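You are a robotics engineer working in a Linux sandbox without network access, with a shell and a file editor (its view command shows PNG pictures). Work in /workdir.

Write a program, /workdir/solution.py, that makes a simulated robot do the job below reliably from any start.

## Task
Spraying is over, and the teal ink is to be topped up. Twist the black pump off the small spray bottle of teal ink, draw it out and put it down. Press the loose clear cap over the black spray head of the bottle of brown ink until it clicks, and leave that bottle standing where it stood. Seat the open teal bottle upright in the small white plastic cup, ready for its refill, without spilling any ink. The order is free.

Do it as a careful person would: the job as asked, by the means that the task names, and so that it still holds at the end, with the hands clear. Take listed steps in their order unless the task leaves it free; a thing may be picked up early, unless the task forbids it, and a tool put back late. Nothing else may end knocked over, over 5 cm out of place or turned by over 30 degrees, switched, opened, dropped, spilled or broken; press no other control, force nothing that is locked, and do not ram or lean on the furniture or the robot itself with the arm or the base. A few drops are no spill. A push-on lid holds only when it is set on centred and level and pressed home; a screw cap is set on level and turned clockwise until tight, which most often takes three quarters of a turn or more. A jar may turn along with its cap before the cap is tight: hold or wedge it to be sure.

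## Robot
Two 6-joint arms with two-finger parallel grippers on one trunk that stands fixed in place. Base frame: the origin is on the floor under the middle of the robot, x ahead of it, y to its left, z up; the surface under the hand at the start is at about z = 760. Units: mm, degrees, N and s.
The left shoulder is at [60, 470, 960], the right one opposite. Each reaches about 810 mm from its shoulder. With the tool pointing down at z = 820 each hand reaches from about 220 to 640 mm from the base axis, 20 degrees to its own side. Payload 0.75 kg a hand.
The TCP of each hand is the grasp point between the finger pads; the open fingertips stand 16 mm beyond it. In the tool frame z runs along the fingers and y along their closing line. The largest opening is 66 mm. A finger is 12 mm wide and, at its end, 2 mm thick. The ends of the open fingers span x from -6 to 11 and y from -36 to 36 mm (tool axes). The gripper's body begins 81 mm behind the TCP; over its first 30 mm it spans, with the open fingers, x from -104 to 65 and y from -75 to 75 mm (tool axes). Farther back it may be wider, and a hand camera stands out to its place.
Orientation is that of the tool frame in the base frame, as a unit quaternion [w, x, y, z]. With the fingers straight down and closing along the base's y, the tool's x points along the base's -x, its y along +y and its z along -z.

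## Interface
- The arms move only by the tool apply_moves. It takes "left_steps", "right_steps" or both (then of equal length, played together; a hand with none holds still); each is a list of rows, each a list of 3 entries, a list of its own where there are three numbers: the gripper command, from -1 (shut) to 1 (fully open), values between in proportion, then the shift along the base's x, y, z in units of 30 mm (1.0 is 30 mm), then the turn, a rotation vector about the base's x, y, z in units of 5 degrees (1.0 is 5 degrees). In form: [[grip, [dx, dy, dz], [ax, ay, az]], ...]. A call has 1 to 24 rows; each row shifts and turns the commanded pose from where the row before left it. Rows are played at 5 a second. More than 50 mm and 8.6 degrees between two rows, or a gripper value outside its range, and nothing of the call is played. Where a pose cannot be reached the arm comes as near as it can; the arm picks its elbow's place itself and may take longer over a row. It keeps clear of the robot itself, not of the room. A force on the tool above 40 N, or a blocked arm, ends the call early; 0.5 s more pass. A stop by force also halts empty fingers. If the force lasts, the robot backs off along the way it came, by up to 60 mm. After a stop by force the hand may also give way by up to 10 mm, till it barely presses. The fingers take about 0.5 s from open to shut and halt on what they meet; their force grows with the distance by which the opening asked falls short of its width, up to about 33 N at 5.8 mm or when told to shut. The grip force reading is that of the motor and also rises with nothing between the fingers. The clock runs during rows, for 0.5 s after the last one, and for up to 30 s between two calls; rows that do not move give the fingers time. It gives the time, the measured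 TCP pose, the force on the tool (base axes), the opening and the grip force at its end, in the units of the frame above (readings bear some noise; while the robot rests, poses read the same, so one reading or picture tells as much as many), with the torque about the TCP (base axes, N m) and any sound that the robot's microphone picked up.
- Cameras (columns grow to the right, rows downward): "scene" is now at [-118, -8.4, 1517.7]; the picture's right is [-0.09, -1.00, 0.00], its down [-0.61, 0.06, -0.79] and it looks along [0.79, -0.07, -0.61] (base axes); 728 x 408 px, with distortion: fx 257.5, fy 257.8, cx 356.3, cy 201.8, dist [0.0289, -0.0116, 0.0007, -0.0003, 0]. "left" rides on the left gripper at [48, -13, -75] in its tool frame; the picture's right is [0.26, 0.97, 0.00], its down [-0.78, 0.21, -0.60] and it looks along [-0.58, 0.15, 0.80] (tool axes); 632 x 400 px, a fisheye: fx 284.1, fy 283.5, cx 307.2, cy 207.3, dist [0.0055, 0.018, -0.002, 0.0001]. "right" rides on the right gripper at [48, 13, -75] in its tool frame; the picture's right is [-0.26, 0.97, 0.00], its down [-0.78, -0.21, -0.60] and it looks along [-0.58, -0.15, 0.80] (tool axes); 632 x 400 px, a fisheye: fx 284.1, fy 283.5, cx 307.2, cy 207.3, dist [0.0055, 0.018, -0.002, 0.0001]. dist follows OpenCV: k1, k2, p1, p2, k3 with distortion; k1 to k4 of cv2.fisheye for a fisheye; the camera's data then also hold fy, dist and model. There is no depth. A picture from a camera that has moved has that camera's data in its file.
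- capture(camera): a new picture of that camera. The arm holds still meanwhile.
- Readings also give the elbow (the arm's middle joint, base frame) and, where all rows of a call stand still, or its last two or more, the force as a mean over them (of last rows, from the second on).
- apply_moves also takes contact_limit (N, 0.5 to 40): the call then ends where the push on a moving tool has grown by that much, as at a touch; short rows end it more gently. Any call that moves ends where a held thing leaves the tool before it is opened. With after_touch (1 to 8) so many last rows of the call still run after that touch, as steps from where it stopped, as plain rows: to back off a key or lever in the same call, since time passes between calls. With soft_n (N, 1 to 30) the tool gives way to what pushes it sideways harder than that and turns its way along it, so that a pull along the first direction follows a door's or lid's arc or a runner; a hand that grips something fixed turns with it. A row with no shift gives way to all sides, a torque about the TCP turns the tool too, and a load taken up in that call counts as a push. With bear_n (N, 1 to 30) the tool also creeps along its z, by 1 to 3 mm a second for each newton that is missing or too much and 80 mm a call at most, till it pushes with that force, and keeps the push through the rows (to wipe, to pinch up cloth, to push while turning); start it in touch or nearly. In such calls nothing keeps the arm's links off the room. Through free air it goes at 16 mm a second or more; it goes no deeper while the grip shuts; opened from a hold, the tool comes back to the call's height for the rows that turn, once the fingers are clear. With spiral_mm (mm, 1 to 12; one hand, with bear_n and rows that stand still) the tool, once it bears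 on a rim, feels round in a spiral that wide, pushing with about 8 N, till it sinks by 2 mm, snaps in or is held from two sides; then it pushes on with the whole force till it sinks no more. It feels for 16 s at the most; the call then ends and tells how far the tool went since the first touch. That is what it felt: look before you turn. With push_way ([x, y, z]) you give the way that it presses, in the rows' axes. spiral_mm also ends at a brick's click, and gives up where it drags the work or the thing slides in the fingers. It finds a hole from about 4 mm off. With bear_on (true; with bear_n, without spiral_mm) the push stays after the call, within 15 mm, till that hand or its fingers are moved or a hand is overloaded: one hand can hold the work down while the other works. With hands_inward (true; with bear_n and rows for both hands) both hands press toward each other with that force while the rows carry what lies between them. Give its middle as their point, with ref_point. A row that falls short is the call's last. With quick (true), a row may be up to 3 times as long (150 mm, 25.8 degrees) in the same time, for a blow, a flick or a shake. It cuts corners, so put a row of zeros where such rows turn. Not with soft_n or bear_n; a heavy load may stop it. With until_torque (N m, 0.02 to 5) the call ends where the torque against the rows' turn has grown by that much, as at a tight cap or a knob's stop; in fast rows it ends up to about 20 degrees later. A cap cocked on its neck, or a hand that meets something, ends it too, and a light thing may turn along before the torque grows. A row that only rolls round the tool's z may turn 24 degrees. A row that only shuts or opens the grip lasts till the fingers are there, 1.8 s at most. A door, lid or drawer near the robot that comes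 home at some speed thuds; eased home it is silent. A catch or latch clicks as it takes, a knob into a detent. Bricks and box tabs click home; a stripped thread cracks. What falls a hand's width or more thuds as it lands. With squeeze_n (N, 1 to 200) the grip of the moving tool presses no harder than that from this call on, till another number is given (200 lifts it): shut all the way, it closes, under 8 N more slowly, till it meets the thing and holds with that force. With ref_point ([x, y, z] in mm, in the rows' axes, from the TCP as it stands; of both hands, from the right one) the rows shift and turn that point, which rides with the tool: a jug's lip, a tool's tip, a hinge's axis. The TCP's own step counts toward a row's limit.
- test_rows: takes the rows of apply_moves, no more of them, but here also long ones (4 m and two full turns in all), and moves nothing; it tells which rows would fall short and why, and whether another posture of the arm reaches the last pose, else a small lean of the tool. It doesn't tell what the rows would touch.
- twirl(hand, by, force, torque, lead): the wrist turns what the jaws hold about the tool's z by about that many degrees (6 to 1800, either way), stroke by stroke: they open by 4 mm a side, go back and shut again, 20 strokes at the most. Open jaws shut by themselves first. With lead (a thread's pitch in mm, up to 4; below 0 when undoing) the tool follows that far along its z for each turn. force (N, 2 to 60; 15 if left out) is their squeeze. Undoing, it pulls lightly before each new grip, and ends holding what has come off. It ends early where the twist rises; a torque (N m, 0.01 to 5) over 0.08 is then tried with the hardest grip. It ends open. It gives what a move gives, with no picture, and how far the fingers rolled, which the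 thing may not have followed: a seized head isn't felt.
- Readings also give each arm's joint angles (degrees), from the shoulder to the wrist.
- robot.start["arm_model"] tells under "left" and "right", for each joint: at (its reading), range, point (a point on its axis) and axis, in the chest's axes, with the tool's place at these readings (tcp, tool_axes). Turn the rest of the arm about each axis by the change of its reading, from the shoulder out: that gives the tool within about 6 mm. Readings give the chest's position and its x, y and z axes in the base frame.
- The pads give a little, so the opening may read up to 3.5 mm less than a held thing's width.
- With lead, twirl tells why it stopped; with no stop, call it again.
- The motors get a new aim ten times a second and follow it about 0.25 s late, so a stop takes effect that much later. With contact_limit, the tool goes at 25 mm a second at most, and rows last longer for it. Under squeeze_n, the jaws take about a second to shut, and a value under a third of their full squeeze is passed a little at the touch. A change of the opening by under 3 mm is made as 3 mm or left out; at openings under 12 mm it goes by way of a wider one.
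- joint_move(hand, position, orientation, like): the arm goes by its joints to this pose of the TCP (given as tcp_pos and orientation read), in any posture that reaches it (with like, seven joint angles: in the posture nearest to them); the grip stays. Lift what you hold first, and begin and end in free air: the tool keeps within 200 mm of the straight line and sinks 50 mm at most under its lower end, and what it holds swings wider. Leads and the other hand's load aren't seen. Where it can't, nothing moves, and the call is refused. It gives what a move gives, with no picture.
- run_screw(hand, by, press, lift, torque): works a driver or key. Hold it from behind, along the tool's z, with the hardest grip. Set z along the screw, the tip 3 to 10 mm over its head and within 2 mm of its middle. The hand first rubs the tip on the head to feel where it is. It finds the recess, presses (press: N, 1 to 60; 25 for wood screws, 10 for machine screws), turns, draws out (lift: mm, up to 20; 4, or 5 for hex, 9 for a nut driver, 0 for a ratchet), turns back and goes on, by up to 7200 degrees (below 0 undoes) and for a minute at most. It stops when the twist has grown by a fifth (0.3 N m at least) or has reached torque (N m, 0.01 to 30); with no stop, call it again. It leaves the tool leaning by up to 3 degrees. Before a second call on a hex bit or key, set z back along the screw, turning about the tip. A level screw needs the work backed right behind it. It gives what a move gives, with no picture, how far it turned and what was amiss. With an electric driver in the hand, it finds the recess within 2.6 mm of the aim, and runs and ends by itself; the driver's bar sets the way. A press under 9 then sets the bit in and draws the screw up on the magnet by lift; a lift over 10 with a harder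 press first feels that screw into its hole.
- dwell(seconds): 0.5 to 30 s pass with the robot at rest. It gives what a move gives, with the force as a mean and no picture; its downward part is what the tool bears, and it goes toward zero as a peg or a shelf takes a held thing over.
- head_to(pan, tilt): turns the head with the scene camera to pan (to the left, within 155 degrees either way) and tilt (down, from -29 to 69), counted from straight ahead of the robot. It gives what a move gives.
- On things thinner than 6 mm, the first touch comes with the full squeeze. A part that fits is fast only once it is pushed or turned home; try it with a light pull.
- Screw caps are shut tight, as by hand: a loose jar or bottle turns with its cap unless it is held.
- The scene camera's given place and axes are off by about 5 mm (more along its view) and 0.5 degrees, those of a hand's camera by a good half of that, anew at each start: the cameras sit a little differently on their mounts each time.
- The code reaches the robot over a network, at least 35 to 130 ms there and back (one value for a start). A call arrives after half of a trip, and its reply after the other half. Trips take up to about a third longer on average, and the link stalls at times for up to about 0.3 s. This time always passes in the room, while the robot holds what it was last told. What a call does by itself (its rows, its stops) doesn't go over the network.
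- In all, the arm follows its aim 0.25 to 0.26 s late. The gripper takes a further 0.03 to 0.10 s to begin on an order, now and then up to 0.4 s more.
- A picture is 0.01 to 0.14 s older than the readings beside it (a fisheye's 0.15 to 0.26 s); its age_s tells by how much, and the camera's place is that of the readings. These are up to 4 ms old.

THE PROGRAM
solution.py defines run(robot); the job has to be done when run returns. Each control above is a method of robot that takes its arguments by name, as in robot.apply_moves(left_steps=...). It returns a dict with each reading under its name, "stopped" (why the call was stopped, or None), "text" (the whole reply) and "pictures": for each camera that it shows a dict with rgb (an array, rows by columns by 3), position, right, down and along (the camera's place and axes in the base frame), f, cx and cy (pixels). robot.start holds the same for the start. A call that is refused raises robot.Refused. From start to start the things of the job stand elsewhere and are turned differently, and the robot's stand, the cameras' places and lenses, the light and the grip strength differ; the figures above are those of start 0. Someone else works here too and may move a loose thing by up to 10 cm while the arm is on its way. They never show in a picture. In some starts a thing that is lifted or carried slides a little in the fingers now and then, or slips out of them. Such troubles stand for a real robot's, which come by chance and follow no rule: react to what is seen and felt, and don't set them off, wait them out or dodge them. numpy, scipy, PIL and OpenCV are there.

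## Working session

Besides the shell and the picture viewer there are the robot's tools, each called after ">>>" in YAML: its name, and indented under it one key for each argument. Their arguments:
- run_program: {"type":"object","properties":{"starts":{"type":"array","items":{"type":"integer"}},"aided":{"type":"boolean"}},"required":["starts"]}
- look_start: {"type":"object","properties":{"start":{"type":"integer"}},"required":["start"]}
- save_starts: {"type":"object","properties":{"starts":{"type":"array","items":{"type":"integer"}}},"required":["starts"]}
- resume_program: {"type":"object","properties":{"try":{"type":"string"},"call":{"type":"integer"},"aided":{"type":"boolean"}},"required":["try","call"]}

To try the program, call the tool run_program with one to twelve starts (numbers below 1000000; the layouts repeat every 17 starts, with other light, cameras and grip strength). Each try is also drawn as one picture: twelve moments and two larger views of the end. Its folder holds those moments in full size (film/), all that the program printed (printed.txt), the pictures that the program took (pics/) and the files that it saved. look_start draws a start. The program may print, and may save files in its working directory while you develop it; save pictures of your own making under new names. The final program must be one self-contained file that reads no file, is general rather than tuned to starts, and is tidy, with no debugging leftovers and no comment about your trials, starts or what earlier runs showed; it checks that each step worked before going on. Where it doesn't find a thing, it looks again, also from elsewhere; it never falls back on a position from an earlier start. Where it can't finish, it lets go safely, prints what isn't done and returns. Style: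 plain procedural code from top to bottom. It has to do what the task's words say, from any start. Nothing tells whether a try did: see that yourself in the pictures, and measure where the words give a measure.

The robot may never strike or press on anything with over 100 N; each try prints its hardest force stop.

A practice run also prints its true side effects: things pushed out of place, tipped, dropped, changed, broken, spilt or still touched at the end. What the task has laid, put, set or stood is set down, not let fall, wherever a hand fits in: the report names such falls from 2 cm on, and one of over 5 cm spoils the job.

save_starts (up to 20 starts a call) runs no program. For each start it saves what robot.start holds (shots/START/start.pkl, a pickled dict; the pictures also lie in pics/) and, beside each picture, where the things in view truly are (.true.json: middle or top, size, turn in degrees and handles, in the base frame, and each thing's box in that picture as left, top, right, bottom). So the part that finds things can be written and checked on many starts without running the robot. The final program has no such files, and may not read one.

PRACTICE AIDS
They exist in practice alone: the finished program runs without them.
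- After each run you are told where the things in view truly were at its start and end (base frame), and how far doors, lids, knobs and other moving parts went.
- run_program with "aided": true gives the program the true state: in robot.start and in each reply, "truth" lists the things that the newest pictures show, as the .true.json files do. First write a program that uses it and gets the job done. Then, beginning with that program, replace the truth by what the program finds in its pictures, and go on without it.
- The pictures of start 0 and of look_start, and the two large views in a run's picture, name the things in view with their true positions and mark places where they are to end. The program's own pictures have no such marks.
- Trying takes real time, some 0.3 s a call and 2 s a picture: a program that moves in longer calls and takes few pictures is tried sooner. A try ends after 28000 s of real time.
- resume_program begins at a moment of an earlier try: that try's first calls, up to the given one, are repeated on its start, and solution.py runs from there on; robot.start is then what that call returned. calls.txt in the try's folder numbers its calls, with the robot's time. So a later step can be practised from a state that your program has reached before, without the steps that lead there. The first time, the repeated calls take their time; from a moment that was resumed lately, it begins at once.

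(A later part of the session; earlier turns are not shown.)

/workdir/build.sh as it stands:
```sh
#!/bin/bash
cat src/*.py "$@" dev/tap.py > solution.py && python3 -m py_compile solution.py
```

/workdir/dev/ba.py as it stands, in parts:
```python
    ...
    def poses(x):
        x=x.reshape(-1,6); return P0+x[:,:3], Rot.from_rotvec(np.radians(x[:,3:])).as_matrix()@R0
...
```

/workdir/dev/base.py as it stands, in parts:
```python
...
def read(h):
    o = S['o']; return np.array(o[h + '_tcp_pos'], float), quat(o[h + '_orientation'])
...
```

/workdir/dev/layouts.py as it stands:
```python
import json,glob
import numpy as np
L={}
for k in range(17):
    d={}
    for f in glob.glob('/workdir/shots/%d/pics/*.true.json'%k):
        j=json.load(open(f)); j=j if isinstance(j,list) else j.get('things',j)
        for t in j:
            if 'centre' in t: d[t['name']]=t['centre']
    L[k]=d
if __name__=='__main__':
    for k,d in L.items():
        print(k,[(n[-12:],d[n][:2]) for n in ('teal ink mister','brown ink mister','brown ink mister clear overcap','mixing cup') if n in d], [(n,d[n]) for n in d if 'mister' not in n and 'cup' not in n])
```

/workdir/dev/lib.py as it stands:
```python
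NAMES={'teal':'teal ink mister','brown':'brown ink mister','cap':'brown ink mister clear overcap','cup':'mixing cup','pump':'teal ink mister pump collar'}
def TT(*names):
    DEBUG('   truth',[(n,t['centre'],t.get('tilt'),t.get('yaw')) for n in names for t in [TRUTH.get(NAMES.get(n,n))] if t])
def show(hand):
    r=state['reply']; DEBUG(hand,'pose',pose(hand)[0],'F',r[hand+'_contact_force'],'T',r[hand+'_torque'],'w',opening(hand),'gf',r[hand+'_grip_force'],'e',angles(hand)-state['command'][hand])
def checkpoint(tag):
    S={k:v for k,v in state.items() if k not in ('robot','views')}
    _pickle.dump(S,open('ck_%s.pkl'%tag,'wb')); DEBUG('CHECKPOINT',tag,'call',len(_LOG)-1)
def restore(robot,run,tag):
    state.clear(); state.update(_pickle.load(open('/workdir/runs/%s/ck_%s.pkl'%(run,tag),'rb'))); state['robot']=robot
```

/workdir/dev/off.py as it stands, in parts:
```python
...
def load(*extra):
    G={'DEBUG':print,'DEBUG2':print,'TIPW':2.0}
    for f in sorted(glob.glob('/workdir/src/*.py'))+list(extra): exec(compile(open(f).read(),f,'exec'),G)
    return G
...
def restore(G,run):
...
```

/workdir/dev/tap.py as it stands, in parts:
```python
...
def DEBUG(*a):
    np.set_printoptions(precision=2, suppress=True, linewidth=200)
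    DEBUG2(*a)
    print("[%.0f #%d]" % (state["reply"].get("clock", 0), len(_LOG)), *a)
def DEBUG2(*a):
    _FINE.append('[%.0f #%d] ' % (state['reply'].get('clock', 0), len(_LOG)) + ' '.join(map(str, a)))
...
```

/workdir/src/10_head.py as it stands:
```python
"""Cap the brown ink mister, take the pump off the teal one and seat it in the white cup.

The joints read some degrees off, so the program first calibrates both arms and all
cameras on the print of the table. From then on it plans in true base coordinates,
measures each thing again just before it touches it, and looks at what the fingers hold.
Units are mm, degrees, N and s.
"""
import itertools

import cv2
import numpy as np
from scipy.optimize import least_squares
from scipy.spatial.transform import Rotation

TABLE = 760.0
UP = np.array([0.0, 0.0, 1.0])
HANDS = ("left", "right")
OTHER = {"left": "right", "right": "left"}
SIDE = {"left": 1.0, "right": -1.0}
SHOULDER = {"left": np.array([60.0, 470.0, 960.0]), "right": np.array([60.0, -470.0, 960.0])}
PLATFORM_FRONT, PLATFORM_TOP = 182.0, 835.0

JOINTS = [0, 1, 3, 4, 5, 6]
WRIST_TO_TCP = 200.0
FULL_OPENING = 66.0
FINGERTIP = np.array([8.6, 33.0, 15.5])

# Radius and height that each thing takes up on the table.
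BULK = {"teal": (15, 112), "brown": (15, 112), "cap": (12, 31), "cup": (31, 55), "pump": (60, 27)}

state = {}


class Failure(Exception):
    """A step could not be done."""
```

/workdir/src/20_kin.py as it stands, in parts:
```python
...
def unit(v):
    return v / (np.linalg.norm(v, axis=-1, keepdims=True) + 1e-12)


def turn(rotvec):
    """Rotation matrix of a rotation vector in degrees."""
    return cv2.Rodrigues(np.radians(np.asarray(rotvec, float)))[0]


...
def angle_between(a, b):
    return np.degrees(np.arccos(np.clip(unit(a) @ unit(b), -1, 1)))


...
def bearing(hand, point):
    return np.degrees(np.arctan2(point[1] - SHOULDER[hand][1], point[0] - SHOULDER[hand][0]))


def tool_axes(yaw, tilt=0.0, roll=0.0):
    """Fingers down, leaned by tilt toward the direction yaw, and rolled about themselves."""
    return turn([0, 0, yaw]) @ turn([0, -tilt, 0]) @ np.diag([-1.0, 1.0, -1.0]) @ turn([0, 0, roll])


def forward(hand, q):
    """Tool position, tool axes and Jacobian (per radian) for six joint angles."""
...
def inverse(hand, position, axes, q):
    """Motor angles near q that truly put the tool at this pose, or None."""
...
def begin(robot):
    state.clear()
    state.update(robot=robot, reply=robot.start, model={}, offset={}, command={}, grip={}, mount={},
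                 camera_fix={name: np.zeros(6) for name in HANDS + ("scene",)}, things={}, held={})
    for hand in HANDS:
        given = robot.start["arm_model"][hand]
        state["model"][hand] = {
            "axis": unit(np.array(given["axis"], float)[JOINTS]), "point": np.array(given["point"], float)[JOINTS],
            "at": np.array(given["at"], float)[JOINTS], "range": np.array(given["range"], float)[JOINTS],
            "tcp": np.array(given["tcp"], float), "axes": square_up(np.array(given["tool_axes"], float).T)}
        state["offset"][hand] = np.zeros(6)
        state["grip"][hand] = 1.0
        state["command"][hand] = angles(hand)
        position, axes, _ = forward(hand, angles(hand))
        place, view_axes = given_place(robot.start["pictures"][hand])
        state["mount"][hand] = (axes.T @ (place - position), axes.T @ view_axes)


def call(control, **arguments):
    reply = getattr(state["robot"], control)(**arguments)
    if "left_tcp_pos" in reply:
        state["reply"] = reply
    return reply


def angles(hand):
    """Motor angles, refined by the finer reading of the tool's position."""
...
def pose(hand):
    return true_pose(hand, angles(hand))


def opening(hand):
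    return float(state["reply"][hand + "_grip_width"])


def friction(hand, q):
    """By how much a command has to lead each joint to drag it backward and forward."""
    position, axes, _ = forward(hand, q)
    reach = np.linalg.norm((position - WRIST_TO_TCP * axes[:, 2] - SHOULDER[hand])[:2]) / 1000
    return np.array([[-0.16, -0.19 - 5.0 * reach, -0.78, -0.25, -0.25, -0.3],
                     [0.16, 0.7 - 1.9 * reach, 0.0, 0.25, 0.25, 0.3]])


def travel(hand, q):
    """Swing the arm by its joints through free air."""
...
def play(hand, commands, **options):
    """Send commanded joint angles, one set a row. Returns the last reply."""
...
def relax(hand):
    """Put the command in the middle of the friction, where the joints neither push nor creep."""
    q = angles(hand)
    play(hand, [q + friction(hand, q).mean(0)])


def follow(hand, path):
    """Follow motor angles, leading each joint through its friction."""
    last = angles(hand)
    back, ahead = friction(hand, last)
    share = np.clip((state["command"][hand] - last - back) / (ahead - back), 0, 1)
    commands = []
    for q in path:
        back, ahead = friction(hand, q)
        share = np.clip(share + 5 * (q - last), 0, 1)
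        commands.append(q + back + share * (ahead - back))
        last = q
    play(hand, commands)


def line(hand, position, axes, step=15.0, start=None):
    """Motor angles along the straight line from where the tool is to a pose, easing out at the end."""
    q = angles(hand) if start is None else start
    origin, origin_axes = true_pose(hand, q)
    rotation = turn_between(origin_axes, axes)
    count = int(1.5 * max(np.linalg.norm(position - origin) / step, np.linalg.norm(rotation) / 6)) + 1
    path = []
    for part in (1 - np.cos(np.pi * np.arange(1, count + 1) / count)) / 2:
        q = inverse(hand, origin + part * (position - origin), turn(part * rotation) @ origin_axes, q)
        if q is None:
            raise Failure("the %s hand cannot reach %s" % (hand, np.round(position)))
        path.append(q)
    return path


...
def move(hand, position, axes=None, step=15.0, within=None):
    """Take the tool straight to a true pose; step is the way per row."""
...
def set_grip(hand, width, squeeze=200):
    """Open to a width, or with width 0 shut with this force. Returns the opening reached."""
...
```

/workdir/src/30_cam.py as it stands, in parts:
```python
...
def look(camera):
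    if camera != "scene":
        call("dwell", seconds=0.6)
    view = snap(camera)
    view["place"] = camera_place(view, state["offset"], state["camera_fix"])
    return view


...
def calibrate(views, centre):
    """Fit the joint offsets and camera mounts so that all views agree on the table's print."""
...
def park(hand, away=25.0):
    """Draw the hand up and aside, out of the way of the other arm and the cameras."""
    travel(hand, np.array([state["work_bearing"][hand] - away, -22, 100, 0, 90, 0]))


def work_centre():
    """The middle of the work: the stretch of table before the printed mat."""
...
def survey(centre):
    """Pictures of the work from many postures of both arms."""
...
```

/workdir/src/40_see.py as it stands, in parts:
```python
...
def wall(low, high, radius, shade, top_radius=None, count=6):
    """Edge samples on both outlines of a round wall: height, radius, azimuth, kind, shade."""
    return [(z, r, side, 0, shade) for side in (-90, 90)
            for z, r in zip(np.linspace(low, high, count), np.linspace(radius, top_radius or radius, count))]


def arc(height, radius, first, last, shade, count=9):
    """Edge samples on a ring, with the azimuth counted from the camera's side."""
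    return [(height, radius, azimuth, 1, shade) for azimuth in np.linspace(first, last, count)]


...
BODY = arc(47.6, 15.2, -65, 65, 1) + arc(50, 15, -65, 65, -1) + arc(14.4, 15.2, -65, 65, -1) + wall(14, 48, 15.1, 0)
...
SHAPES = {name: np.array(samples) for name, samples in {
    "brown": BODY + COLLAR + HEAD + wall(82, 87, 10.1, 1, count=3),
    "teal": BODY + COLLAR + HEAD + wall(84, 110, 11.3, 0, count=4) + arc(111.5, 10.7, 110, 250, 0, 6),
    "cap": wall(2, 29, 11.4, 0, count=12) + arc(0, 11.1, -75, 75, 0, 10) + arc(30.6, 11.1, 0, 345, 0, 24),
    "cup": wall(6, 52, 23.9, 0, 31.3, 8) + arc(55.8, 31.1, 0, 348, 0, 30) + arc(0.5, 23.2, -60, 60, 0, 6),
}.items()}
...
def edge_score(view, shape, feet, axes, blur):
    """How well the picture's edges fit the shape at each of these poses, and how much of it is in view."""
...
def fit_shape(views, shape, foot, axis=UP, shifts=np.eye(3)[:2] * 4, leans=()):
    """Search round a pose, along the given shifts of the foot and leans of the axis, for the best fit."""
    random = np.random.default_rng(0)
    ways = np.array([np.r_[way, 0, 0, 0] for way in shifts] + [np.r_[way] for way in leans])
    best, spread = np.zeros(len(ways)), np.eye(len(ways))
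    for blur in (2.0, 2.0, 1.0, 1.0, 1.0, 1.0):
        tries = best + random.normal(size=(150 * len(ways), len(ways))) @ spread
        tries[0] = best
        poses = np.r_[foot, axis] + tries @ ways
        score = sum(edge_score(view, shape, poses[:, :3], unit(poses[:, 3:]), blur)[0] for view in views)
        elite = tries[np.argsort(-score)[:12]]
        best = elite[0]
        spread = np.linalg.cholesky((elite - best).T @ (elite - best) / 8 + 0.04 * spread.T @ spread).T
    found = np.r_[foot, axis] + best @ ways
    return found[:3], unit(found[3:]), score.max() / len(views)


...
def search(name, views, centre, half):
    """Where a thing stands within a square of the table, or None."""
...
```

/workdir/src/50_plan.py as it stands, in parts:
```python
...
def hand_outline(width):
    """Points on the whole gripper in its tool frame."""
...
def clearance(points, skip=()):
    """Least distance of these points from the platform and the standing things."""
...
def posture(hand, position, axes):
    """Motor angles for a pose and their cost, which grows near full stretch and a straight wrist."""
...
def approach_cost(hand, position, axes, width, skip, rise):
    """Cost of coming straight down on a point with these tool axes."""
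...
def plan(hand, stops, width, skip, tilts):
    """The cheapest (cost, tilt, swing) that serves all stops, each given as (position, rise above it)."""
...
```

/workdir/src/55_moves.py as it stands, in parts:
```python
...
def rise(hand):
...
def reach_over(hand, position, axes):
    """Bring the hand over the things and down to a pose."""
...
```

>>> resume_program:
  try: "010_start0"
  call: 116
  aided: true

```text
start 0: the program ran to its end; ended at 203 s after 74 calls; force stops 0; side effects: none; picture: runs/016_start0/film.png
truly, at the start (base frame, mm): teal ink mister middle [420.0, -150.0, 797.0], turned -90.0 degrees; brown ink mister pump collar middle [420.0, 0.0, 806.0], turned -90.0 degrees; mixing cup top [433.0, 231.0, 764.0], turned 154.0 degrees; teal ink mister spray head middle [420.0, -150.0, 859.0], slid to -0.0 (shut 0.0, open 5.0); teal ink mister clear overcap middle [420.0, -150.0, 856.0], turned -90.0 degrees; teal ink mister pump collar middle [420.0, -150.0, 806.0], turned -90.0 degrees; brown ink mister spray head middle [420.0, 0.0, 859.0], slid to -0.0 (shut 0.0, open 5.0); brown ink mister clear overcap middle [330.0, 100.0, 775.0], turned -90.0 degrees; brown ink mister middle [420.0, 0.0, 797.0], turned -90.0 degrees; mixing cup middle [433.0, 231.0, 788.0], turned 154.0 degrees; felt wax dauber middle [550.0, -380.0, 793.0], turned -90.0 degrees
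truly, at the end (base frame, mm): teal ink mister middle [420.0, -150.0, 797.0], turned -90.0 degrees; brown ink mister pump collar middle [420.0, 0.0, 806.0], turned -92.0 degrees; mixing cup top [433.0, 231.0, 764.0], turned 154.0 degrees; brown ink mister spray head middle [420.0, 0.0, 859.0], slid to -0.0 (shut 0.0, open 5.0); brown ink mister clear overcap middle [420.0, 0.0, 856.0], turned -88.0 degrees; brown ink mister middle [420.0, 0.0, 797.0], turned -92.0 degrees; teal ink mister clear overcap middle [420.0, -150.0, 856.0], turned -90.0 degrees; teal ink mister pump collar middle [420.0, -150.0, 806.0], turned -90.0 degrees; mixing cup middle [433.0, 231.0, 788.0], turned 154.0 degrees; filigree diamond ornament middle [651.0, 153.0, 763.0], turned -90.0 degrees; keyhole ornament middle [668.0, 185.0, 763.0], turned -90.0 degrees; scroll ornament middle [700.0, 142.0, 763.0], turned -90.0 degrees; silicone craft mat middle [725.0, 90.0, 760.0], turned -90.0 degrees; paint-stained paper sheet middle [684.0, 180.0, 762.0], its own corners [[532.0, 280.0, 761.0], [540.0, 70.0, 761.0], [828.0, 86.0, 778.0], [829.0, 290.0, 765.0]], 100% lying open; acanthus leaf ornament middle [682.0, 222.0, 764.0], turned -90.0 degrees; clock dial ornament middle [725.0, 178.0, 763.0], turned -90.0 degrees
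truly, parts that move: teal ink mister spray head slides from 0 (shut) to 5 (open) mm: -0 at the start, -0 to -0 on the way, -0 at the end; brown ink mister spray head slides from 0 (shut) to 5 (open) mm: -0 at the start, -0 to -0 on the way, -0 at the end
-0.26, -0.13, 0.05] w 0.0 gf 1.7 e [ 0.   -0.16  0.26  0.   -0.03  0.  ]
[177 #42]    truth [('cap', [419.0, 0.0, 857.0], 1, -88.0), ('brown', [420.0, 0.0, 797.0], 0, -92.0)]
[178 #43] left pose [414.34   3.34 891.38] F [-2.2, 3.1, 10.6] T [0.33, 0.17, 0.0] w 0.0 gf 1.5 e [ 0.   -0.57 -0.24  0.   -0.05  0.  ]
[179 #45]    truth [('cap', [419.0, 0.0, 857.0], 1, -88.0), ('brown', [420.0, 0.0, 797.0], 0, -92.0)]
[180 #46] left pose [414.43   3.5  890.98] F [-5.5, 9.1, 11.5] T [-0.26, -0.18, -0.01] w 0.0 gf 1.7 e [ 0.02 -1.01 -0.48 -0.09 -0.09  0.  ]
[182 #48]    truth [('cap', [419.0, 0.0, 857.0], 2, -88.0), ('brown', [420.0, 0.0, 797.0], 0, -92.0)]
[182 #49]   TEXT apply_moves ['heard: snap']
[183 #49] left pose [414.69   2.77 890.15] F [-0.5, 1.5, 17.6] T [0.25, 0.05, -0.04] w 0.0 gf 1.6 e [ 0.03 -1.43 -0.53 -0.24 -0.25 -0.  ]
[184 #51]    truth [('cap', [420.0, 0.0, 856.0], 0, -88.0), ('brown', [420.0, 0.0, 797.0], 0, -92.0)]
[185 #52] left pose [414.55   3.21 890.26] F [-10.3, 13.7, 14.1] T [-0.33, -0.11, 0.03] w 0.0 gf 1.6 e [-0.01 -1.88 -0.33  0.25 -0.49  0.  ]
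[186 #54]    truth [('cap', [420.0, 0.0, 856.0], 0, -88.0), ('brown', [420.0, 0.0, 797.0], 0, -92.0)]
[187 #55] left pose [414.7    2.94 890.08] F [7.1, -8.7, 24.8] T [0.41, 0.38, -0.01] w 0.0 gf 1.4 e [ 0.03 -2.29 -1.   -0.09 -0.47 -0.  ]
[188 #57]    truth [('cap', [420.0, 0.0, 856.0], 1, -88.0), ('brown', [420.0, 0.0, 797.0], 0, -92.0)]
[189 #58] left pose [414.69   2.95 889.92] F [2.6, -1.5, 26.1] T [0.29, 0.26, 0.0] w 0.0 gf 0.9 e [ 0.08 -2.79 -1.05 -0.32 -0.64 -0.  ]
[190 #60]    truth [('cap', [420.0, 0.0, 856.0], 1, -88.0), ('brown', [420.0, 0.0, 797.0], 0, -92.0)]
[191 #61] left pose [414.62   2.93 889.83] F [-3.5, 6.1, 27.2] T [-0.08, 0.02, -0.04] w 0.0 gf 1.3 e [ 0.   -3.26 -1.18 -0.04 -0.66 -0.1 ]
[193 #63]    truth [('cap', [420.0, 0.0, 856.0], 1, -88.0), ('brown', [420.0, 0.0, 797.0], 0, -92.0)]
[194 #64] left pose [414.74   2.87 889.8 ] F [-7.6, 9.6, 27.7] T [-0.21, -0.08, 0.0] w 0.0 gf 1.6 e [ 0.03 -3.71 -1.37 -0.05 -0.66 -0.2 ]
[195 #66]    truth [('cap', [420.0, 0.0, 856.0], 1, -88.0), ('brown', [420.0, 0.0, 797.0], 0, -92.0)]
[196 #67] left pose [414.65   3.   889.82] F [-5.2, 4.3, 33.4] T [0.12, -0.02, 0.05] w 0.0 gf 1.7 e [ 0.15 -4.19 -1.53 -0.24 -0.6   0.2 ]
[197 #69]    truth [('cap', [420.0, 0.0, 856.0], 1, -88.0), ('brown', [420.0, 0.0, 797.0], 0, -92.0)]
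[203 #75]    truth [('cap', [420.0, 0.0, 856.0], 0, -88.0), ('brown', [420.0, 0.0, 797.0], 0, -92.0)]
cpu 1.538167143
```

```bash
cd /workdir; head -26 runs/016_start0/printed.txt | cut -c1-150 | sed -e 's/T \[.*w/w/' -e 's/scores .*760.36\]//'
```

```text
[140 #1] left pose [415.74   1.23 871.96] F [-4.6, 7.8, -2.2] w 23.5 gf 22.4 e [ 0.01  1.59  0.36  0.    0.18 -0.  ]
[141 #3]    offset radial -1.02 tang -0.22  [420.0, 1.0, 864.0] 0 [420.0, 0.0, 797.0]
[147 #10] left pose [415.17   3.01 875.31] F [2.4, -4.1, -1.4] w 23.5 gf 21.8 e [0.   1.6  0.24 0.   0.12 0.1 ]
[148 #12]    offset radial -1.53 tang 0.61  [419.0, 2.0, 867.0] 5 [420.0, 0.0, 797.0]
[149 #13] left pose [414.75   1.84 871.13] F [4.6, -5.8, 10.4] w 23.5 gf 22.6 e [ 0.    0.17 -0.65 -0.06  0.48  0.03]
[150 #15]    offset radial -2.35 tang -0.44  [419.0, 1.0, 861.0] 5 [420.0, 0.0, 797.0]
[152 #16] left pose [414.73   2.81 868.69] F [-4.7, 6.9, 4.9] w 23.5 gf 22.3 e [ 0.11 -0.24  0.32 -0.16 -0.46  0.13]
[153 #18]    offset radial -4.16 tang -0.80  [419.0, 2.0, 859.0] 5 [420.0, 1.0, 797.0]
[155 #19] left pose [414.6    2.65 866.39] F [-5.5, 4.7, 4.0] w 23.5 gf 22.1 e [ 0.21  0.01  0.57 -0.35 -0.21  0.63]
[156 #21]    offset radial -4.96 tang -0.91  [419.0, 2.0, 858.0] 4 [420.0, 0.0, 797.0]
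[159 #22] left pose [415.38   1.91 865.97] F [-7.9, 10.0, 5.2] w 23.5 gf 22.3 e [ 0.12  0.2   0.27 -0.36  0.18  0.63]
[160 #24]    offset radial -4.50 tang -0.88  [419.0, 1.0, 858.0] 4 [420.0, 0.0, 797.0]
[164 #28]    truth [('cap', [419.0, 0.0, 858.0], 3, -88.0), ('brown', [420.0, 0.0, 797.0], 0, -92.0)]
[164 #28] CHECKPOINT in call 27
[169 #31] left pose [413.84   3.2  898.62] F [-10.0, 12.9, -4.6] w 0.0 gf 1.6 e [ 0.04  1.53  0.19 -0.09  0.5   0.1 ]
[174 #38]    truth [('cap', [419.0, 0.0, 858.0], 3, -88.0), ('brown', [420.0, 0.0, 797.0], 0, -92.0)]
[174 #38] left pose [413.57   3.79 894.97] F [0.4, 0.4, -2.0] w 0.0 gf 1.9 e [ 0.03  1.53  0.36 -0.02  0.08  0.  ]
[175 #39] left pose [414.21   3.63 891.87] F [2.2, -4.2, 6.7] w 0.0 gf 1.2 e [ 0.1   0.21 -0.16 -0.08  0.36 -0.  ]
[176 #40] left pose [414.18   3.68 891.55] F [-12.3, 15.9, 3.1] w 0.0 gf 1.7 e [ 0.   -0.16  0.26  0.   -0.03  0.  ]
[177 #42]    truth [('cap', [419.0, 0.0, 857.0], 1, -88.0), ('brown', [420.0, 0.0, 797.0], 0, -92.0)]
[178 #43] left pose [414.34   3.34 891.38] F [-2.2, 3.1, 10.6] w 0.0 gf 1.5 e [ 0.   -0.57 -0.24  0.   -0.05  0.  ]
[179 #45]    truth [('cap', [419.0, 0.0, 857.0], 1, -88.0), ('brown', [420.0, 0.0, 797.0], 0, -92.0)]
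[180 #46] left pose [414.43   3.5  890.98] F [-5.5, 9.1, 11.5] w 0.0 gf 1.7 e [ 0.02 -1.01 -0.48 -0.09 -0.09  0.  ]
[182 #48]    truth [('cap', [419.0, 0.0, 857.0], 2, -88.0), ('brown', [420.0, 0.0, 797.0], 0, -92.0)]
[182 #49]   TEXT apply_moves ['heard: snap']
[183 #49] left pose [414.69   2.77 890.15] F [-0.5, 1.5, 17.6] w 0.0 gf 1.6 e [ 0.03 -1.43 -0.53 -0.24 -0.25 -0.  ]
```

View /workdir/runs/016_start0/film.png

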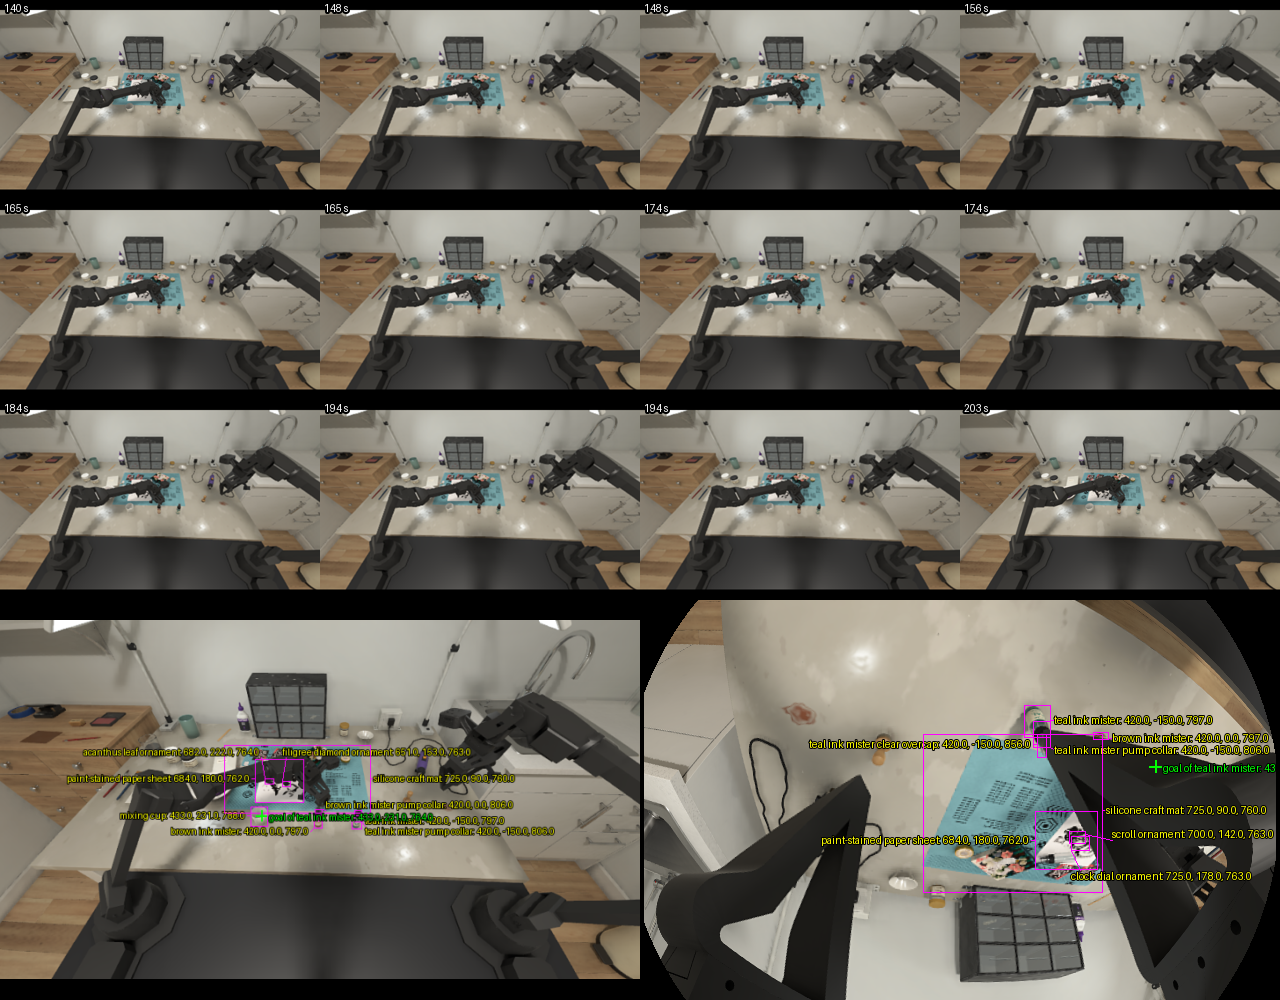

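```bash
cd /workdir/dev; cat > t1.py <<'E'
from off import *
G=load(); L,views,truth=restore(G,'/workdir/runs/010_start0'); globals().update(G)
print(state['model']['right']['range'].T)
for foot in ([330,110,930],[330,110,900],[300,100,900],[330,60,900],[300,140,900],[350,150,900],[280,60,920]):
    foot=np.array(foot,float)
    print(foot,'left',[round(posture('left',foot+z*UP,tool_axes(bearing('left',foot)))[1],1) for z in (83,175)])
    for sw in (0,25,-25,45):
      for tilt in (90,80):
        ax=tool_axes(bearing('right',foot)+sw,tilt,180); p=foot+25*UP
        out=[]
        for seed in ([0,20,100,0,-30,170],[0,20,100,0,-30,-170]):
            q=inverse('right',p,ax,np.array(seed)+[bearing('right',foot),0,0,0,0,0])
            out.append(None if q is None else np.round(q))
        print('   ',sw,tilt,out[0],posture('right',p,ax)[0])
E
python3 t1.py | head -42; python3 layouts.py
```

```text
[[-175. -104.    2. -175. -105. -175.]
 [ 175.   70.  178.  175.  126.  175.]]
[330. 110. 930.] left [0.0, np.float64(8.6)]
    0 90 [ 64.  36.  98.   2. -45. 181.] None
    0 80 [ 64.  32.  97.   2. -30. 181.] None
    25 90 [ 54.  40.  91. -45. -52. 215.] [ 53.53  39.9   90.65 134.91  51.75  34.83]
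    25 80 [ 54.  36.  90. -57. -41. 226.] [ 53.74  36.16  89.65 122.72  41.01  46.04]
    -25 90 [ 74.  40.  91.  50. -52. 147.] [  74.37   39.9    90.67 -130.23   51.75  -33.01]
    -25 80 [ 74.  36.  90.  62. -41. 136.] [  74.16   36.15   89.67 -118.06   41.01  -44.2 ]
    45 90 [ 48.  48.  74. -71. -66. 235.] [ 48.14  48.17  73.76 108.92  65.47  55.18]
    45 80 [ 48.  45.  73. -83. -60. 244.] [48.43 44.76 72.92 97.25 59.23 64.33]
[330. 110. 900.] left [0.0, np.float64(1.7)]
    0 90 [ 64.  40.  98.   2. -49. 181.] None
    0 80 [ 64.  36.  97.   2. -34. 181.] None
    25 90 [ 54.  44.  90. -43. -54. 212.] [ 53.52  43.77  90.27 136.8   54.14  31.68]
    25 80 [ 54.  40.  90. -54. -43. 221.] [ 53.74  39.68  89.93 126.28  43.04  41.24]
    -25 90 [ 74.  44.  90.  48. -54. 150.] [  74.37   43.76   90.29 -132.13   54.15  -29.85]
    -25 80 [ 74.  40.  90.  58. -43. 141.] [  74.16   39.68   89.95 -121.61   43.04  -39.41]
    45 90 [ 48.  52.  73. -70. -67. 232.] [ 48.14  51.69  73.33 110.23  66.39  51.95]
    45 80 [ 48.  48.  73. -81. -60. 240.] [48.43 47.91 73.23 99.28 59.59 60.33]
[300. 100. 900.] left [0.0, np.float64(0.4)]
    0 90 [ 66.  38. 104.   2. -52. 181.] None
    0 80 [ 66.  33. 103.   2. -37. 181.] None
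    25 90 [ 55.  41.  96. -42. -57. 209.] [ 55.16  41.01  96.29 137.86  56.7   29.18]
    25 80 [ 55.  37.  96. -52. -45. 218.] [ 55.39  36.71  95.99 128.34  45.1   37.92]
    -25 90 [ 77.  41.  96.  47. -57. 153.] [  77.     41.01   96.31 -133.18   56.7   -27.35]
    -25 80 [ 77.  37.  96.  56. -45. 144.] [  76.77   36.7    96.01 -123.67   45.1   -36.09]
    45 90 [ 50.  48.  80. -69. -68. 228.] [ 49.6   48.33  80.47 111.25  68.09  48.26]
    45 80 [ 50.  44.  80. -79. -61. 236.] [ 49.9   44.38  80.4  100.94  60.62  56.27]
[330.  60. 900.] left [np.float64(0.1), np.float64(19.4)]
    0 90 [ 62.  35. 110.   2. -55. 181.] None
    0 80 [ 62.  30. 109.   2. -40. 181.] None
    25 90 [ 50.  38. 103. -41. -60. 207.] [ 50.39  38.17 102.58 138.71  59.45  26.69]
    25 80 [ 51.  34. 102. -50. -48. 215.] [ 50.63  33.6  102.32 130.14  47.38  34.7 ]
    -25 90 [ 73.  38. 103.  46. -60. 155.] [  73.44   38.16  102.6  -134.03   59.45  -24.86]
    -25 80 [ 73.  34. 102.  55. -48. 147.] [  73.2    33.59  102.35 -125.47   47.38  -32.88]
    45 90 [ 45.  45.  88. -68. -70. 225.] [ 44.62  44.97  87.67 112.02  69.94  44.59]
    45 80 [ 45.  41.  88. -78. -62. 232.] [ 44.95  40.81  87.64 102.38  61.84  52.26]
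[300. 140. 900.] left [0.0, 0.0]
    0 90 [ 67.  42.  93.   2. -46. 181.] None
    0 80 [ 67.  38.  93.   2. -32. 181.] None
    25 90 [ 57.  46.  86. -44. -53. 214.] [ 57.35  45.96  85.55 135.8   52.21  33.74]
0 [('l ink mister', [420.0, -150.0]), ('n ink mister', [420.0, 0.0]), ('lear overcap', [330.0, 100.0]), ('mixing cup', [433.0, 231.0])] [('felt wax dauber', [550.0, -380.0, 793.0])]
1 [('l ink mister', [470.0, -100.0]), ('n ink mister', [470.0, 50.0]), ('lear overcap', [380.0, 150.0]), ('mixing cup', [487.0, 138.0])] []
2 [('l ink mister', [420.0, -150.0]), ('n ink mister', [420.0, 0.0]), ('lear overcap', [330.0, 100.0]), ('mixing cup', [418.0, 222.0])] [('filigree diamond ornament', [651.0, 153.0, 763.0]), ('felt wax dauber', [550.0, -380.0, 793.0]), ('keyhole ornament', [668.0, 185.0, 763.0])]
3 [('l ink mister', [520.0, -150.0]), ('n ink mister', [520.0, 0.0]), ('lear overcap', [430.0, 100.0]), ('mixing cup', [473.0, 182.0])] [('felt wax dauber', [650.0, -380.0, 793.0])]
4 [('l ink mister', [470.0, -100.0]), ('n ink mister', [470.0, 50.0]), ('lear overcap', [380.0, 150.0]), ('mixing cup', [494.0, 150.0])] [('felt wax dauber', [600.0, -330.0, 793.0])]
5 [('l ink mister', [474.0, 262.0]), ('n ink mister', [368.0, 368.0]), ('lear overcap', [233.0, 375.0]), ('mixing cup', [330.0, 431.0])] []
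6 [('l ink mister', [686.0, 474.0]), ('n ink mister', [580.0, 580.0]), ('lear overcap', [445.0, 587.0]), ('mixing cup', [387.0, 762.0])] []
7 [('l ink mister', [420.0, -150.0]), ('n ink mister', [420.0, 0.0]), ('lear overcap', [330.0, 100.0]), ('mixing cup', [398.0, 204.0])] [('felt wax dauber', [550.0, -380.0, 793.0]), ('filigree diamond ornament', [651.0, 153.0, 763.0]), ('keyhole ornament', [668.0, 185.0, 763.0])]
8 [('l ink mister', [420.0, -150.0]), ('n ink mister', [420.0, 0.0]), ('lear overcap', [330.0, 100.0]), ('mixing cup', [399.0, 216.0])] []
9 [('l ink mister', [470.0, -150.0]), ('n ink mister', [470.0, 0.0]), ('lear overcap', [380.0, 100.0]), ('mixing cup', [449.0, 177.0])] [('paper violet', [665.0, 428.0, 789.0]), ('filigree diamond ornament', [701.0, 153.0, 763.0]), ('keyhole ornament', [718.0, 185.0, 763.0]), ('acanthus leaf ornament', [732.0, 222.0, 764.0]), ('paint-stained paper sheet', [734.0, 180.0, 762.0])]
10 [('l ink mister', [470.0, -100.0]), ('n ink mister', [470.0, 50.0]), ('lear overcap', [380.0, 150.0]), ('mixing cup', [456.0, 158.0])] [('felt wax dauber', [600.0, -330.0, 793.0])]
11 [('l ink mister', [470.0, -100.0]), ('n ink mister', [470.0, 50.0]), ('lear overcap', [380.0, 150.0]), ('mixing cup', [461.0, 112.0])] [('felt wax dauber', [600.0, -330.0, 793.0])]
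12 [('l ink mister', [420.0, -150.0]), ('n ink mister', [420.0, 0.0]), ('lear overcap', [330.0, 100.0]), ('mixing cup', [417.0, 58.0])] [('felt wax dauber', [550.0, -380.0, 793.0]), ('filigree diamond ornament', [651.0, 153.0, 763.0]), ('keyhole ornament', [668.0, 185.0, 763.0]), ('paint-stained paper sheet', [684.0, 180.0, 762.0])]
13 [('l ink mister', [420.0, -100.0]), ('n ink mister', [420.0, 50.0]), ('lear overcap', [330.0, 150.0]), ('mixing cup', [404.0, 138.0])] [('filigree diamond ornament', [651.0, 203.0, 763.0]), ('paper violet', [558.0, 492.0, 789.0]), ('keyhole ornament', [668.0, 235.0, 763.0]), ('acanthus leaf ornament', [682.0, 272.0, 764.0]), ('paint-stained paper sheet', [684.0, 230.0, 762.0])]
14 [('l ink mister', [470.0, -100.0]), ('n ink mister', [470.0, 50.0]), ('lear overcap', [380.0, 150.0]), ('mixing cup', [483.0, 129.0])] []
15 [('l ink mister', [470.0, -150.0]), ('n ink mister', [470.0, 0.0]), ('lear overcap', [380.0, 100.0]), ('mixing cup', [398.0, 206.0])] []
16 [('l ink mister', [470.0, -100.0]), ('n ink mister', [470.0, 50.0]), ('lear overcap', [380.0, 150.0]), ('mixing cup', [485.0, 217.0])] [('felt wax dauber', [600.0, -330.0, 793.0])]
```

```bash
cd /workdir; python3 - <<'E'
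s=open('src/20_kin.py').read()
s=s.replace('''    if "left_tcp_pos" in reply:
        state["reply"] = reply
    return reply
''','''    if "left_tcp_pos" in reply:
        state["reply"] = reply
    state["heard"] += "".join(line for line in reply["text"].splitlines() if line.startswith("heard"))
    return reply
''')
s=s.replace('things={}, held={})','things={}, held={},\n                 heard="")')
a=s.index('def follow('); b=s.index('def line(')
s=s[:a]+'''def follow(hand, path, force=None):
    """Follow motor angles, leading each joint through its friction and bearing down with a force."""
    last = angles(hand)
    back, ahead = friction(hand, last)
    share = np.clip((state["command"][hand] - last - back) / (ahead - back), 0, 1) if force is None else np.full(6, 0.5)
    commands = []
    for q in path:
        back, ahead = friction(hand, q)
        share = np.clip(share + 5 * (q - last), 0, 1)
        push = 0.0
        if force is not None:
            share[1] = 1.0
            push = -forward(hand, q)[2][2] / 1000 * force / STIFFNESS
        commands.append(q + back + share * (ahead - back) + push)
        last = q
    play(hand, commands)


'''+s[b:]
open('src/20_kin.py','w').write(s)
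s=open('src/10_head.py').read()
s=s.replace('WRIST_TO_TCP = 200.0','STIFFNESS = np.array([4.0, 3.7, 8.0, 8.0, 8.0, 8.0])  # N m for each degree\nWRIST_TO_TCP = 200.0')
open('src/10_head.py','w').write(s)
s=open('src/40_see.py').read()
s=s.replace('''        score = sum(edge_score(view, shape, poses[:, :3], unit(poses[:, 3:]), blur)[0] for view in views)
        elite = tries[np.argsort(-score)[:12]]
''','''        score = np.mean([edge_score(view, shape, poses[:, :3], unit(poses[:, 3:]), blur)[0] for view in views], 0)
        elite = tries[np.argsort(0.02 * (tries ** 2).sum(1) - score)[:12]]
''').replace("score.max() / len(views)","score.max()")
s=s.replace('''    "cup": wall(''','''    "held cap": arc(0, 11.4, -65, 65, 0, 18) + arc(0, 10.6, 130, 230, 0, 6) + arc(31, 11.2, -50, 50, 0, 8)
    + arc(31, 11.3, 115, 245, 0, 18),
    "body": BODY + arc(11, 15, -65, 65, 0),
    "cup": wall(''')
open('src/40_see.py','w').write(s)
E
cat > src/60_take.py <<'E'
# ---------------------------------------------------------------- taking and putting

def heading(hand, point, swing):
    """The level direction in which a hand faces at a point."""
    yaw = np.radians(bearing(hand, point) + swing)
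    return np.array([np.cos(yaw), np.sin(yaw), 0.0])


def stance(hand, point, grip):
    """Tool axes at a point for a grip, which is a tilt and a swing."""
    return tool_axes(bearing(hand, point) + grip[1], grip[0])


def locate(hand, name):
    """Measure a standing thing from where the hand is. Returns the view."""
    last = state["things"][name]
    view = look(hand)
    foot, _, score = fit_shape([view], SHAPES[name], last)
    DEBUG("locate", name, foot, foot - last, round(score, 2)); TT(name)
    if score > 0.6:
        state["things"][name] = foot
        return view
    raise Failure("the %s is not where it was" % name)


def hover_point(grasp, axes):
    point = grasp - (60 + angle_between(axes[:, 2], -UP)) * axes[:, 2]
    return np.r_[point[:2], max(point[2], TABLE + 140)]


def clamp(hand, name, foot, width, squeeze):
    """Shut the fingers on a thing of this width and note how it lies in them."""
    reached = set_grip(hand, 0, squeeze)
    show(hand)
    if abs(reached - width) > 4:
        raise Failure("the %s hand has shut to %.0f mm, not on the %s" % (hand, reached, name))
    position, axes = pose(hand)
    state["held"][hand] = {"name": name, "foot": axes.T @ (foot - position) * [1, 0, 1], "axis": axes.T @ UP * [1, 0, 1]}
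    state["things"].pop(name, None)


def take(hand, name, height, grip, width, squeeze):
    """Grasp a standing thing from above, with the TCP this high on it."""
    axes = stance(hand, state["things"][name], grip)
    set_grip(hand, GRASP_OPENING)
    reach_over(hand, hover_point(state["things"][name] + height * UP, axes), axes)
    locate(hand, name)
    move(hand, state["things"][name] + height * UP, axes, step=10, within=1.0)
    locate(hand, name)
    if np.linalg.norm(state["things"][name] + height * UP - pose(hand)[0]) > 1.5:
        move(hand, state["things"][name] + height * UP, axes, within=0.8)
    clamp(hand, name, state["things"][name], width, squeeze)


def held_place(hand):
    """Foot and axis of what a hand holds."""
    position, axes = pose(hand)
    return position + axes @ state["held"][hand]["foot"], unit(axes @ state["held"][hand]["axis"])


def holding_pose(hand, foot, facing, axis=UP):
    """The tool's pose that gives the held thing this foot and axis, with the hand facing this way."""
    held = state["held"][hand]
    own = unit(held["axis"])
    side = unit(np.cross(axis, facing))
    axes = np.column_stack([np.cross(side, axis), side, axis]) @ np.array([np.cross([0, 1, 0], own), [0, 1, 0], own])
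    return foot - axes @ held["foot"], axes


def facing(hand):
    return unit(np.cross(pose(hand)[1][:, 1], UP))


def carry(hand, foot, way=None, axis=UP, step=15.0, within=None):
    move(hand, *holding_pose(hand, foot, facing(hand) if way is None else way, axis), step, within)


def look_at_held(hand, shape, view=None):
    """Measure how far the held thing has slid or turned between the fingers."""
    view = dict(view or look(hand))
    view = {key: view[key] for key in ("picture", "rgb", "grey", "place", "camera")}
    view["mask"] = np.ones_like(view["grey"])
    position, axes = pose(hand)
    foot, axis = held_place(hand)
    pivot = np.radians(1.0) * np.r_[np.cross(axes[:, 1], foot - position), np.cross(axes[:, 1], axis)]
    new_foot, new_axis, score = fit_shape([view], SHAPES[shape], foot, axis, [4 * axis, 0.7 * np.cross(axes[:, 1], axis)], [pivot])
    DEBUG("held", shape, "slid %.1f across %.1f turned %.1f" % ((new_foot - foot) @ axis, (new_foot - foot) @ np.cross(axes[:, 1], axis), angle_between(axis, new_axis)), round(score, 2), new_foot)
    if score > 0.4:
        state["held"][hand].update(foot=axes.T @ (new_foot - position), axis=axes.T @ new_axis)


def let_go(hand, width):
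    relax(hand)
    set_grip(hand, width)
    state["held"].pop(hand, None)


def withdraw(hand, top):
    """Go straight up till the fingertips are above this height."""
    position, axes = pose(hand)
    move(hand, np.r_[position[:2], max(position[2], top + 24)], axes, step=10)


def put_down(hand, foot, width):
    """Stand the held thing on what is under it at this place, and open to a width."""
    way = facing(hand)
    carry(hand, foot + 8 * UP, way, step=10, within=1.0)
    follow(hand, line(hand, *holding_pose(hand, foot - 2.5 * UP, way), 3), force=1.5)
    show(hand)
    let_go(hand, width)


E
cat > src/70_job.py <<'E'
# ---------------------------------------------------------------- the cap

def side_view(hand, name, swing):
    """A close picture of a standing thing from well aside of the way the hand will face."""
    foot = state["things"][name]
    options = []
    for tilt, aside in itertools.product((25, 35, 45), (70, -70, 50, -50, 35, -35)):
        axes = stance(hand, foot, (tilt, swing + aside))
        point = foot + BULK[name][1] * UP - 62 * axes[:, 2]
        options.append((approach_cost(hand, point, axes, FULL_OPENING, (), 30) - abs(aside) / 2, len(options), point, axes))
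    reach_over(hand, *min(options)[2:])
    return locate(hand, name)


def set_cap_on():
    things, hand = state["things"], "left"
    cost, *grip = plan(hand, [(things["cap"] + CAP_GRASP * UP, 120), (things["brown"] + (SEAT_TOP + CAP_GRASP) * UP, 30)],
                       GRASP_OPENING, ("cap", "brown"), range(0, 51, 5))
    DEBUG("plan", cost, grip)
    aside = side_view(hand, "brown", grip[1])
    take(hand, "cap", CAP_GRASP, grip, 23, 25)
    carry(hand, held_place(hand)[0] + 125 * UP)
    look_at_held(hand, "held cap"); TT("cap")
    way = heading(hand, things["brown"], grip[1])
    for height, within in ((125, None), (112, 0.8)):
        carry(hand, things["brown"] + height * UP, way, within=within)
        view = locate(hand, "brown")
        things["brown"] = fit_shape([view, aside], SHAPES["brown"], things["brown"], shifts=2 * np.eye(3))[0]
        DEBUG("both", things["brown"])
        look_at_held(hand, "held cap", view); TT("cap")
    carry(hand, things["brown"] + 110 * UP, way, within=0.8)
    carry(hand, things["brown"] + 95 * UP, way, step=5); look(hand); TT("cap")
    seat, leaning = things["brown"] + SEAT_TOP * UP, unit(UP - np.tan(np.radians(5)) * way)
    carry(hand, seat + 4 * UP - 1.0 * way, way, leaning, step=4, within=0.7)
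    view = look(hand); look_at_held(hand, "held cap", view); TT("cap", "brown")
    for ahead, deep in ((-1.0, 0.5), (-0.2, 1.5), (0.6, 2.5), (1.4, 3.5)):
        follow(hand, line(hand, *holding_pose(hand, seat + ahead * way - deep * UP, way, leaning), 1.5), force=3)
        look(hand); DEBUG("sweep", held_place(hand)[0] - seat); TT("cap", "brown")
        if held_place(hand)[0][2] < seat[2] - 3.5:
            break
    let_go(hand, 36)
    withdraw(hand, things["brown"][2] + 119)
    return hand


def press_cap(hand):
    top = state["things"]["brown"] + 115 * UP
    axes = pose(hand)[1]
    tip = axes @ (FINGERTIP * [1, 0, 1])
    set_grip(hand, 0, 10)
    move(hand, top + 7 * UP - tip, axes, step=5, within=1.0)
    follow(hand, line(hand, top - tip, axes, 3), force=2)
    state["heard"] = ""
    for force in (8, 13, 18, 23, 28, 32):
        q = inverse(hand, np.r_[(top - tip)[:2], pose(hand)[0][2]], axes, angles(hand))
        follow(hand, [q, q], force); show(hand)
        if "snap" in state["heard"]:
            break
    relax(hand)
    withdraw(hand, top[2] + 10)
    set_grip(hand, FULL_OPENING)
    look(hand); TT("cap", "brown")
    if "snap" not in state["heard"]:
        raise Failure("the cap has not clicked")


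# ---------------------------------------------------------------- the teal bottle

def upright_cost(foot):
    """Cost of the left hand taking the teal bottle by its collar with the fingers straight down."""
    return plan("left", [(foot + COLLAR_GRASP * UP, 60)], GRASP_OPENING, ("teal",), [0])


def bring_near():
    foot = state["things"]["teal"]
    options = []
    for spot in free_spots(55):
        if upright_cost(spot)[0] < 8:
            for hand in HANDS:
                cost, *grip = plan(hand, [(foot + COLLAR_GRASP * UP, 30), (spot + COLLAR_GRASP * UP, 30)], GRASP_OPENING, ("teal",), range(0, 51, 10))
                options.append((cost + np.linalg.norm(spot - foot) / 20, len(options), hand, grip, spot))
    cost, _, hand, grip, spot = min(options)
    DEBUG("relay", cost, hand, grip, spot)
    clear_away(OTHER[hand])
    take(hand, "teal", COLLAR_GRASP, grip, 27, 20)
    carry(hand, held_place(hand)[0] + 25 * UP)
    carry(hand, spot + 25 * UP, heading(hand, spot, grip[1]))
    look_at_held(hand, "body"); TT("teal")
    put_down(hand, spot, GRASP_OPENING)
    state["things"]["teal"] = spot
    withdraw(hand, TABLE + 112)
    locate(hand, "teal")


def clear_away(hand):
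    rise(hand)
    park(hand)


def free_spots(room):
    if state["things"]["brown"][1] < 200:
        return [np.array([state["things"]["brown"][0] - 130, y, TABLE]) for y in range(-40, 200, 20) if clearance(np.array([[state["things"]["brown"][0] - 130, y, TABLE + 80]])) > room]


def meeting():
    """Where the two hands can hold the bottle together: its foot, and the right hand's axes."""
    options = []
    for x, y, z, swing in itertools.product((300, 340, 380), (60, 100, 140), (910, 940, 1000), (25,)):
        foot = np.array([x, y, z], float)
        axes = tool_axes(bearing("right", foot) + swing, 90, 180)
        cost = sum(posture("left", foot + (COLLAR_GRASP + rise) * UP, stance("left", foot, (0, 0)))[1] for rise in (0, DRAW))
        for back in (0, 70):
            point = foot + BODY_GRASP * UP - back * axes[:, 2]
            cost += posture("right", point, axes)[1] + max(0, 30 - clearance(point + hand_outline(FULL_OPENING) @ axes.T)) ** 2 / 8
        options.append((cost, len(options), foot, axes))
    DEBUG("meeting", min(options)[:3])
    return min(options)[2:]


def hold_between():
    clear_away("right")
    cost, *grip = upright_cost(state["things"]["teal"])
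    take("left", "teal", COLLAR_GRASP, grip, 27, 20)
    foot, axes = meeting()
    carry("left", held_place("left")[0] + 125 * UP)
    carry("left", foot, heading("left", foot, 0), within=1.5)
    look_at_held("left", "body"); TT("teal")
    foot, axis = held_place("left")
    set_grip("right", FULL_OPENING)
    travel("right", posture("right", foot + (BODY_GRASP + 60) * UP - 110 * axes[:, 2], axes)[0])
    views = []
    for back, spread in ((70, 5), (35, 2), (0, 1)):
        move("right", foot + BODY_GRASP * axis - back * axes[:, 2], axes, step=12, within=2.0 if back else 0.8)
        views.append(look("right"))
        old = foot
        foot, axis, score = fit_shape(views[-2:], SHAPES["body"], foot, axis, spread * np.eye(3), [np.radians(1.5) * np.r_[-30 * axes[:, 1], axes[:, 1]]])
        DEBUG("right sees", foot, foot - old, axis, score)
        axes = turn(np.degrees(np.cross(axes[:, 0], axis) @ axes[:, 2]) * axes[:, 2]) @ axes
    clamp("right", "teal", foot, 30, 25)
    look("left"); TT("teal", "pump")
    checkpoint("both")


def twist_off():
    for _ in range(3):
        reply = call("twirl", hand="left", by=-720, force=20, lead=-3, torque=1.0)
        show("left"); show("right"); look("right"); TT("teal", "pump")
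        if opening("left") < 29:
            break


def run(robot):
    begin(robot)
    centre, mat = work_centre()
    views = survey(centre)
    calibrate(views, (centre + mat) / 2)
    for name in ("brown", "teal", "cup", "cap"):
        state["things"][name] = search(name, views[1:], centre, 420)
    checkpoint("found")
    press_cap(set_cap_on())
    checkpoint("capped")
    if upright_cost(state["things"]["teal"])[0] > 12:
        bring_near()
    hold_between()
    twist_off()
E
python3 - <<'E'
s=open('/workdir/src/10_head.py').read()
s=s.replace('\nstate = {}','''# Heights on the things, from their feet.
CAP_GRASP, COLLAR_GRASP, BODY_GRASP, SHOULDER_GRASP, SEAT_TOP = 22.0, 83.0, 22.0, 58.0, 88.0
GRASP_OPENING, DRAW = 52.0, 85.0

state = {}''')
open('/workdir/src/10_head.py','w').write(s)
s=open('/workdir/dev/lib.py').read()
s=s.replace("DEBUG('   truth'","DEBUG2('   truth'").replace("r=state['reply']; DEBUG(hand","r=state['reply']; DEBUG2(hand")
open('/workdir/dev/lib.py','w').write(s)
E
./build.sh dev/lib.py
```

```text
(no output)
```

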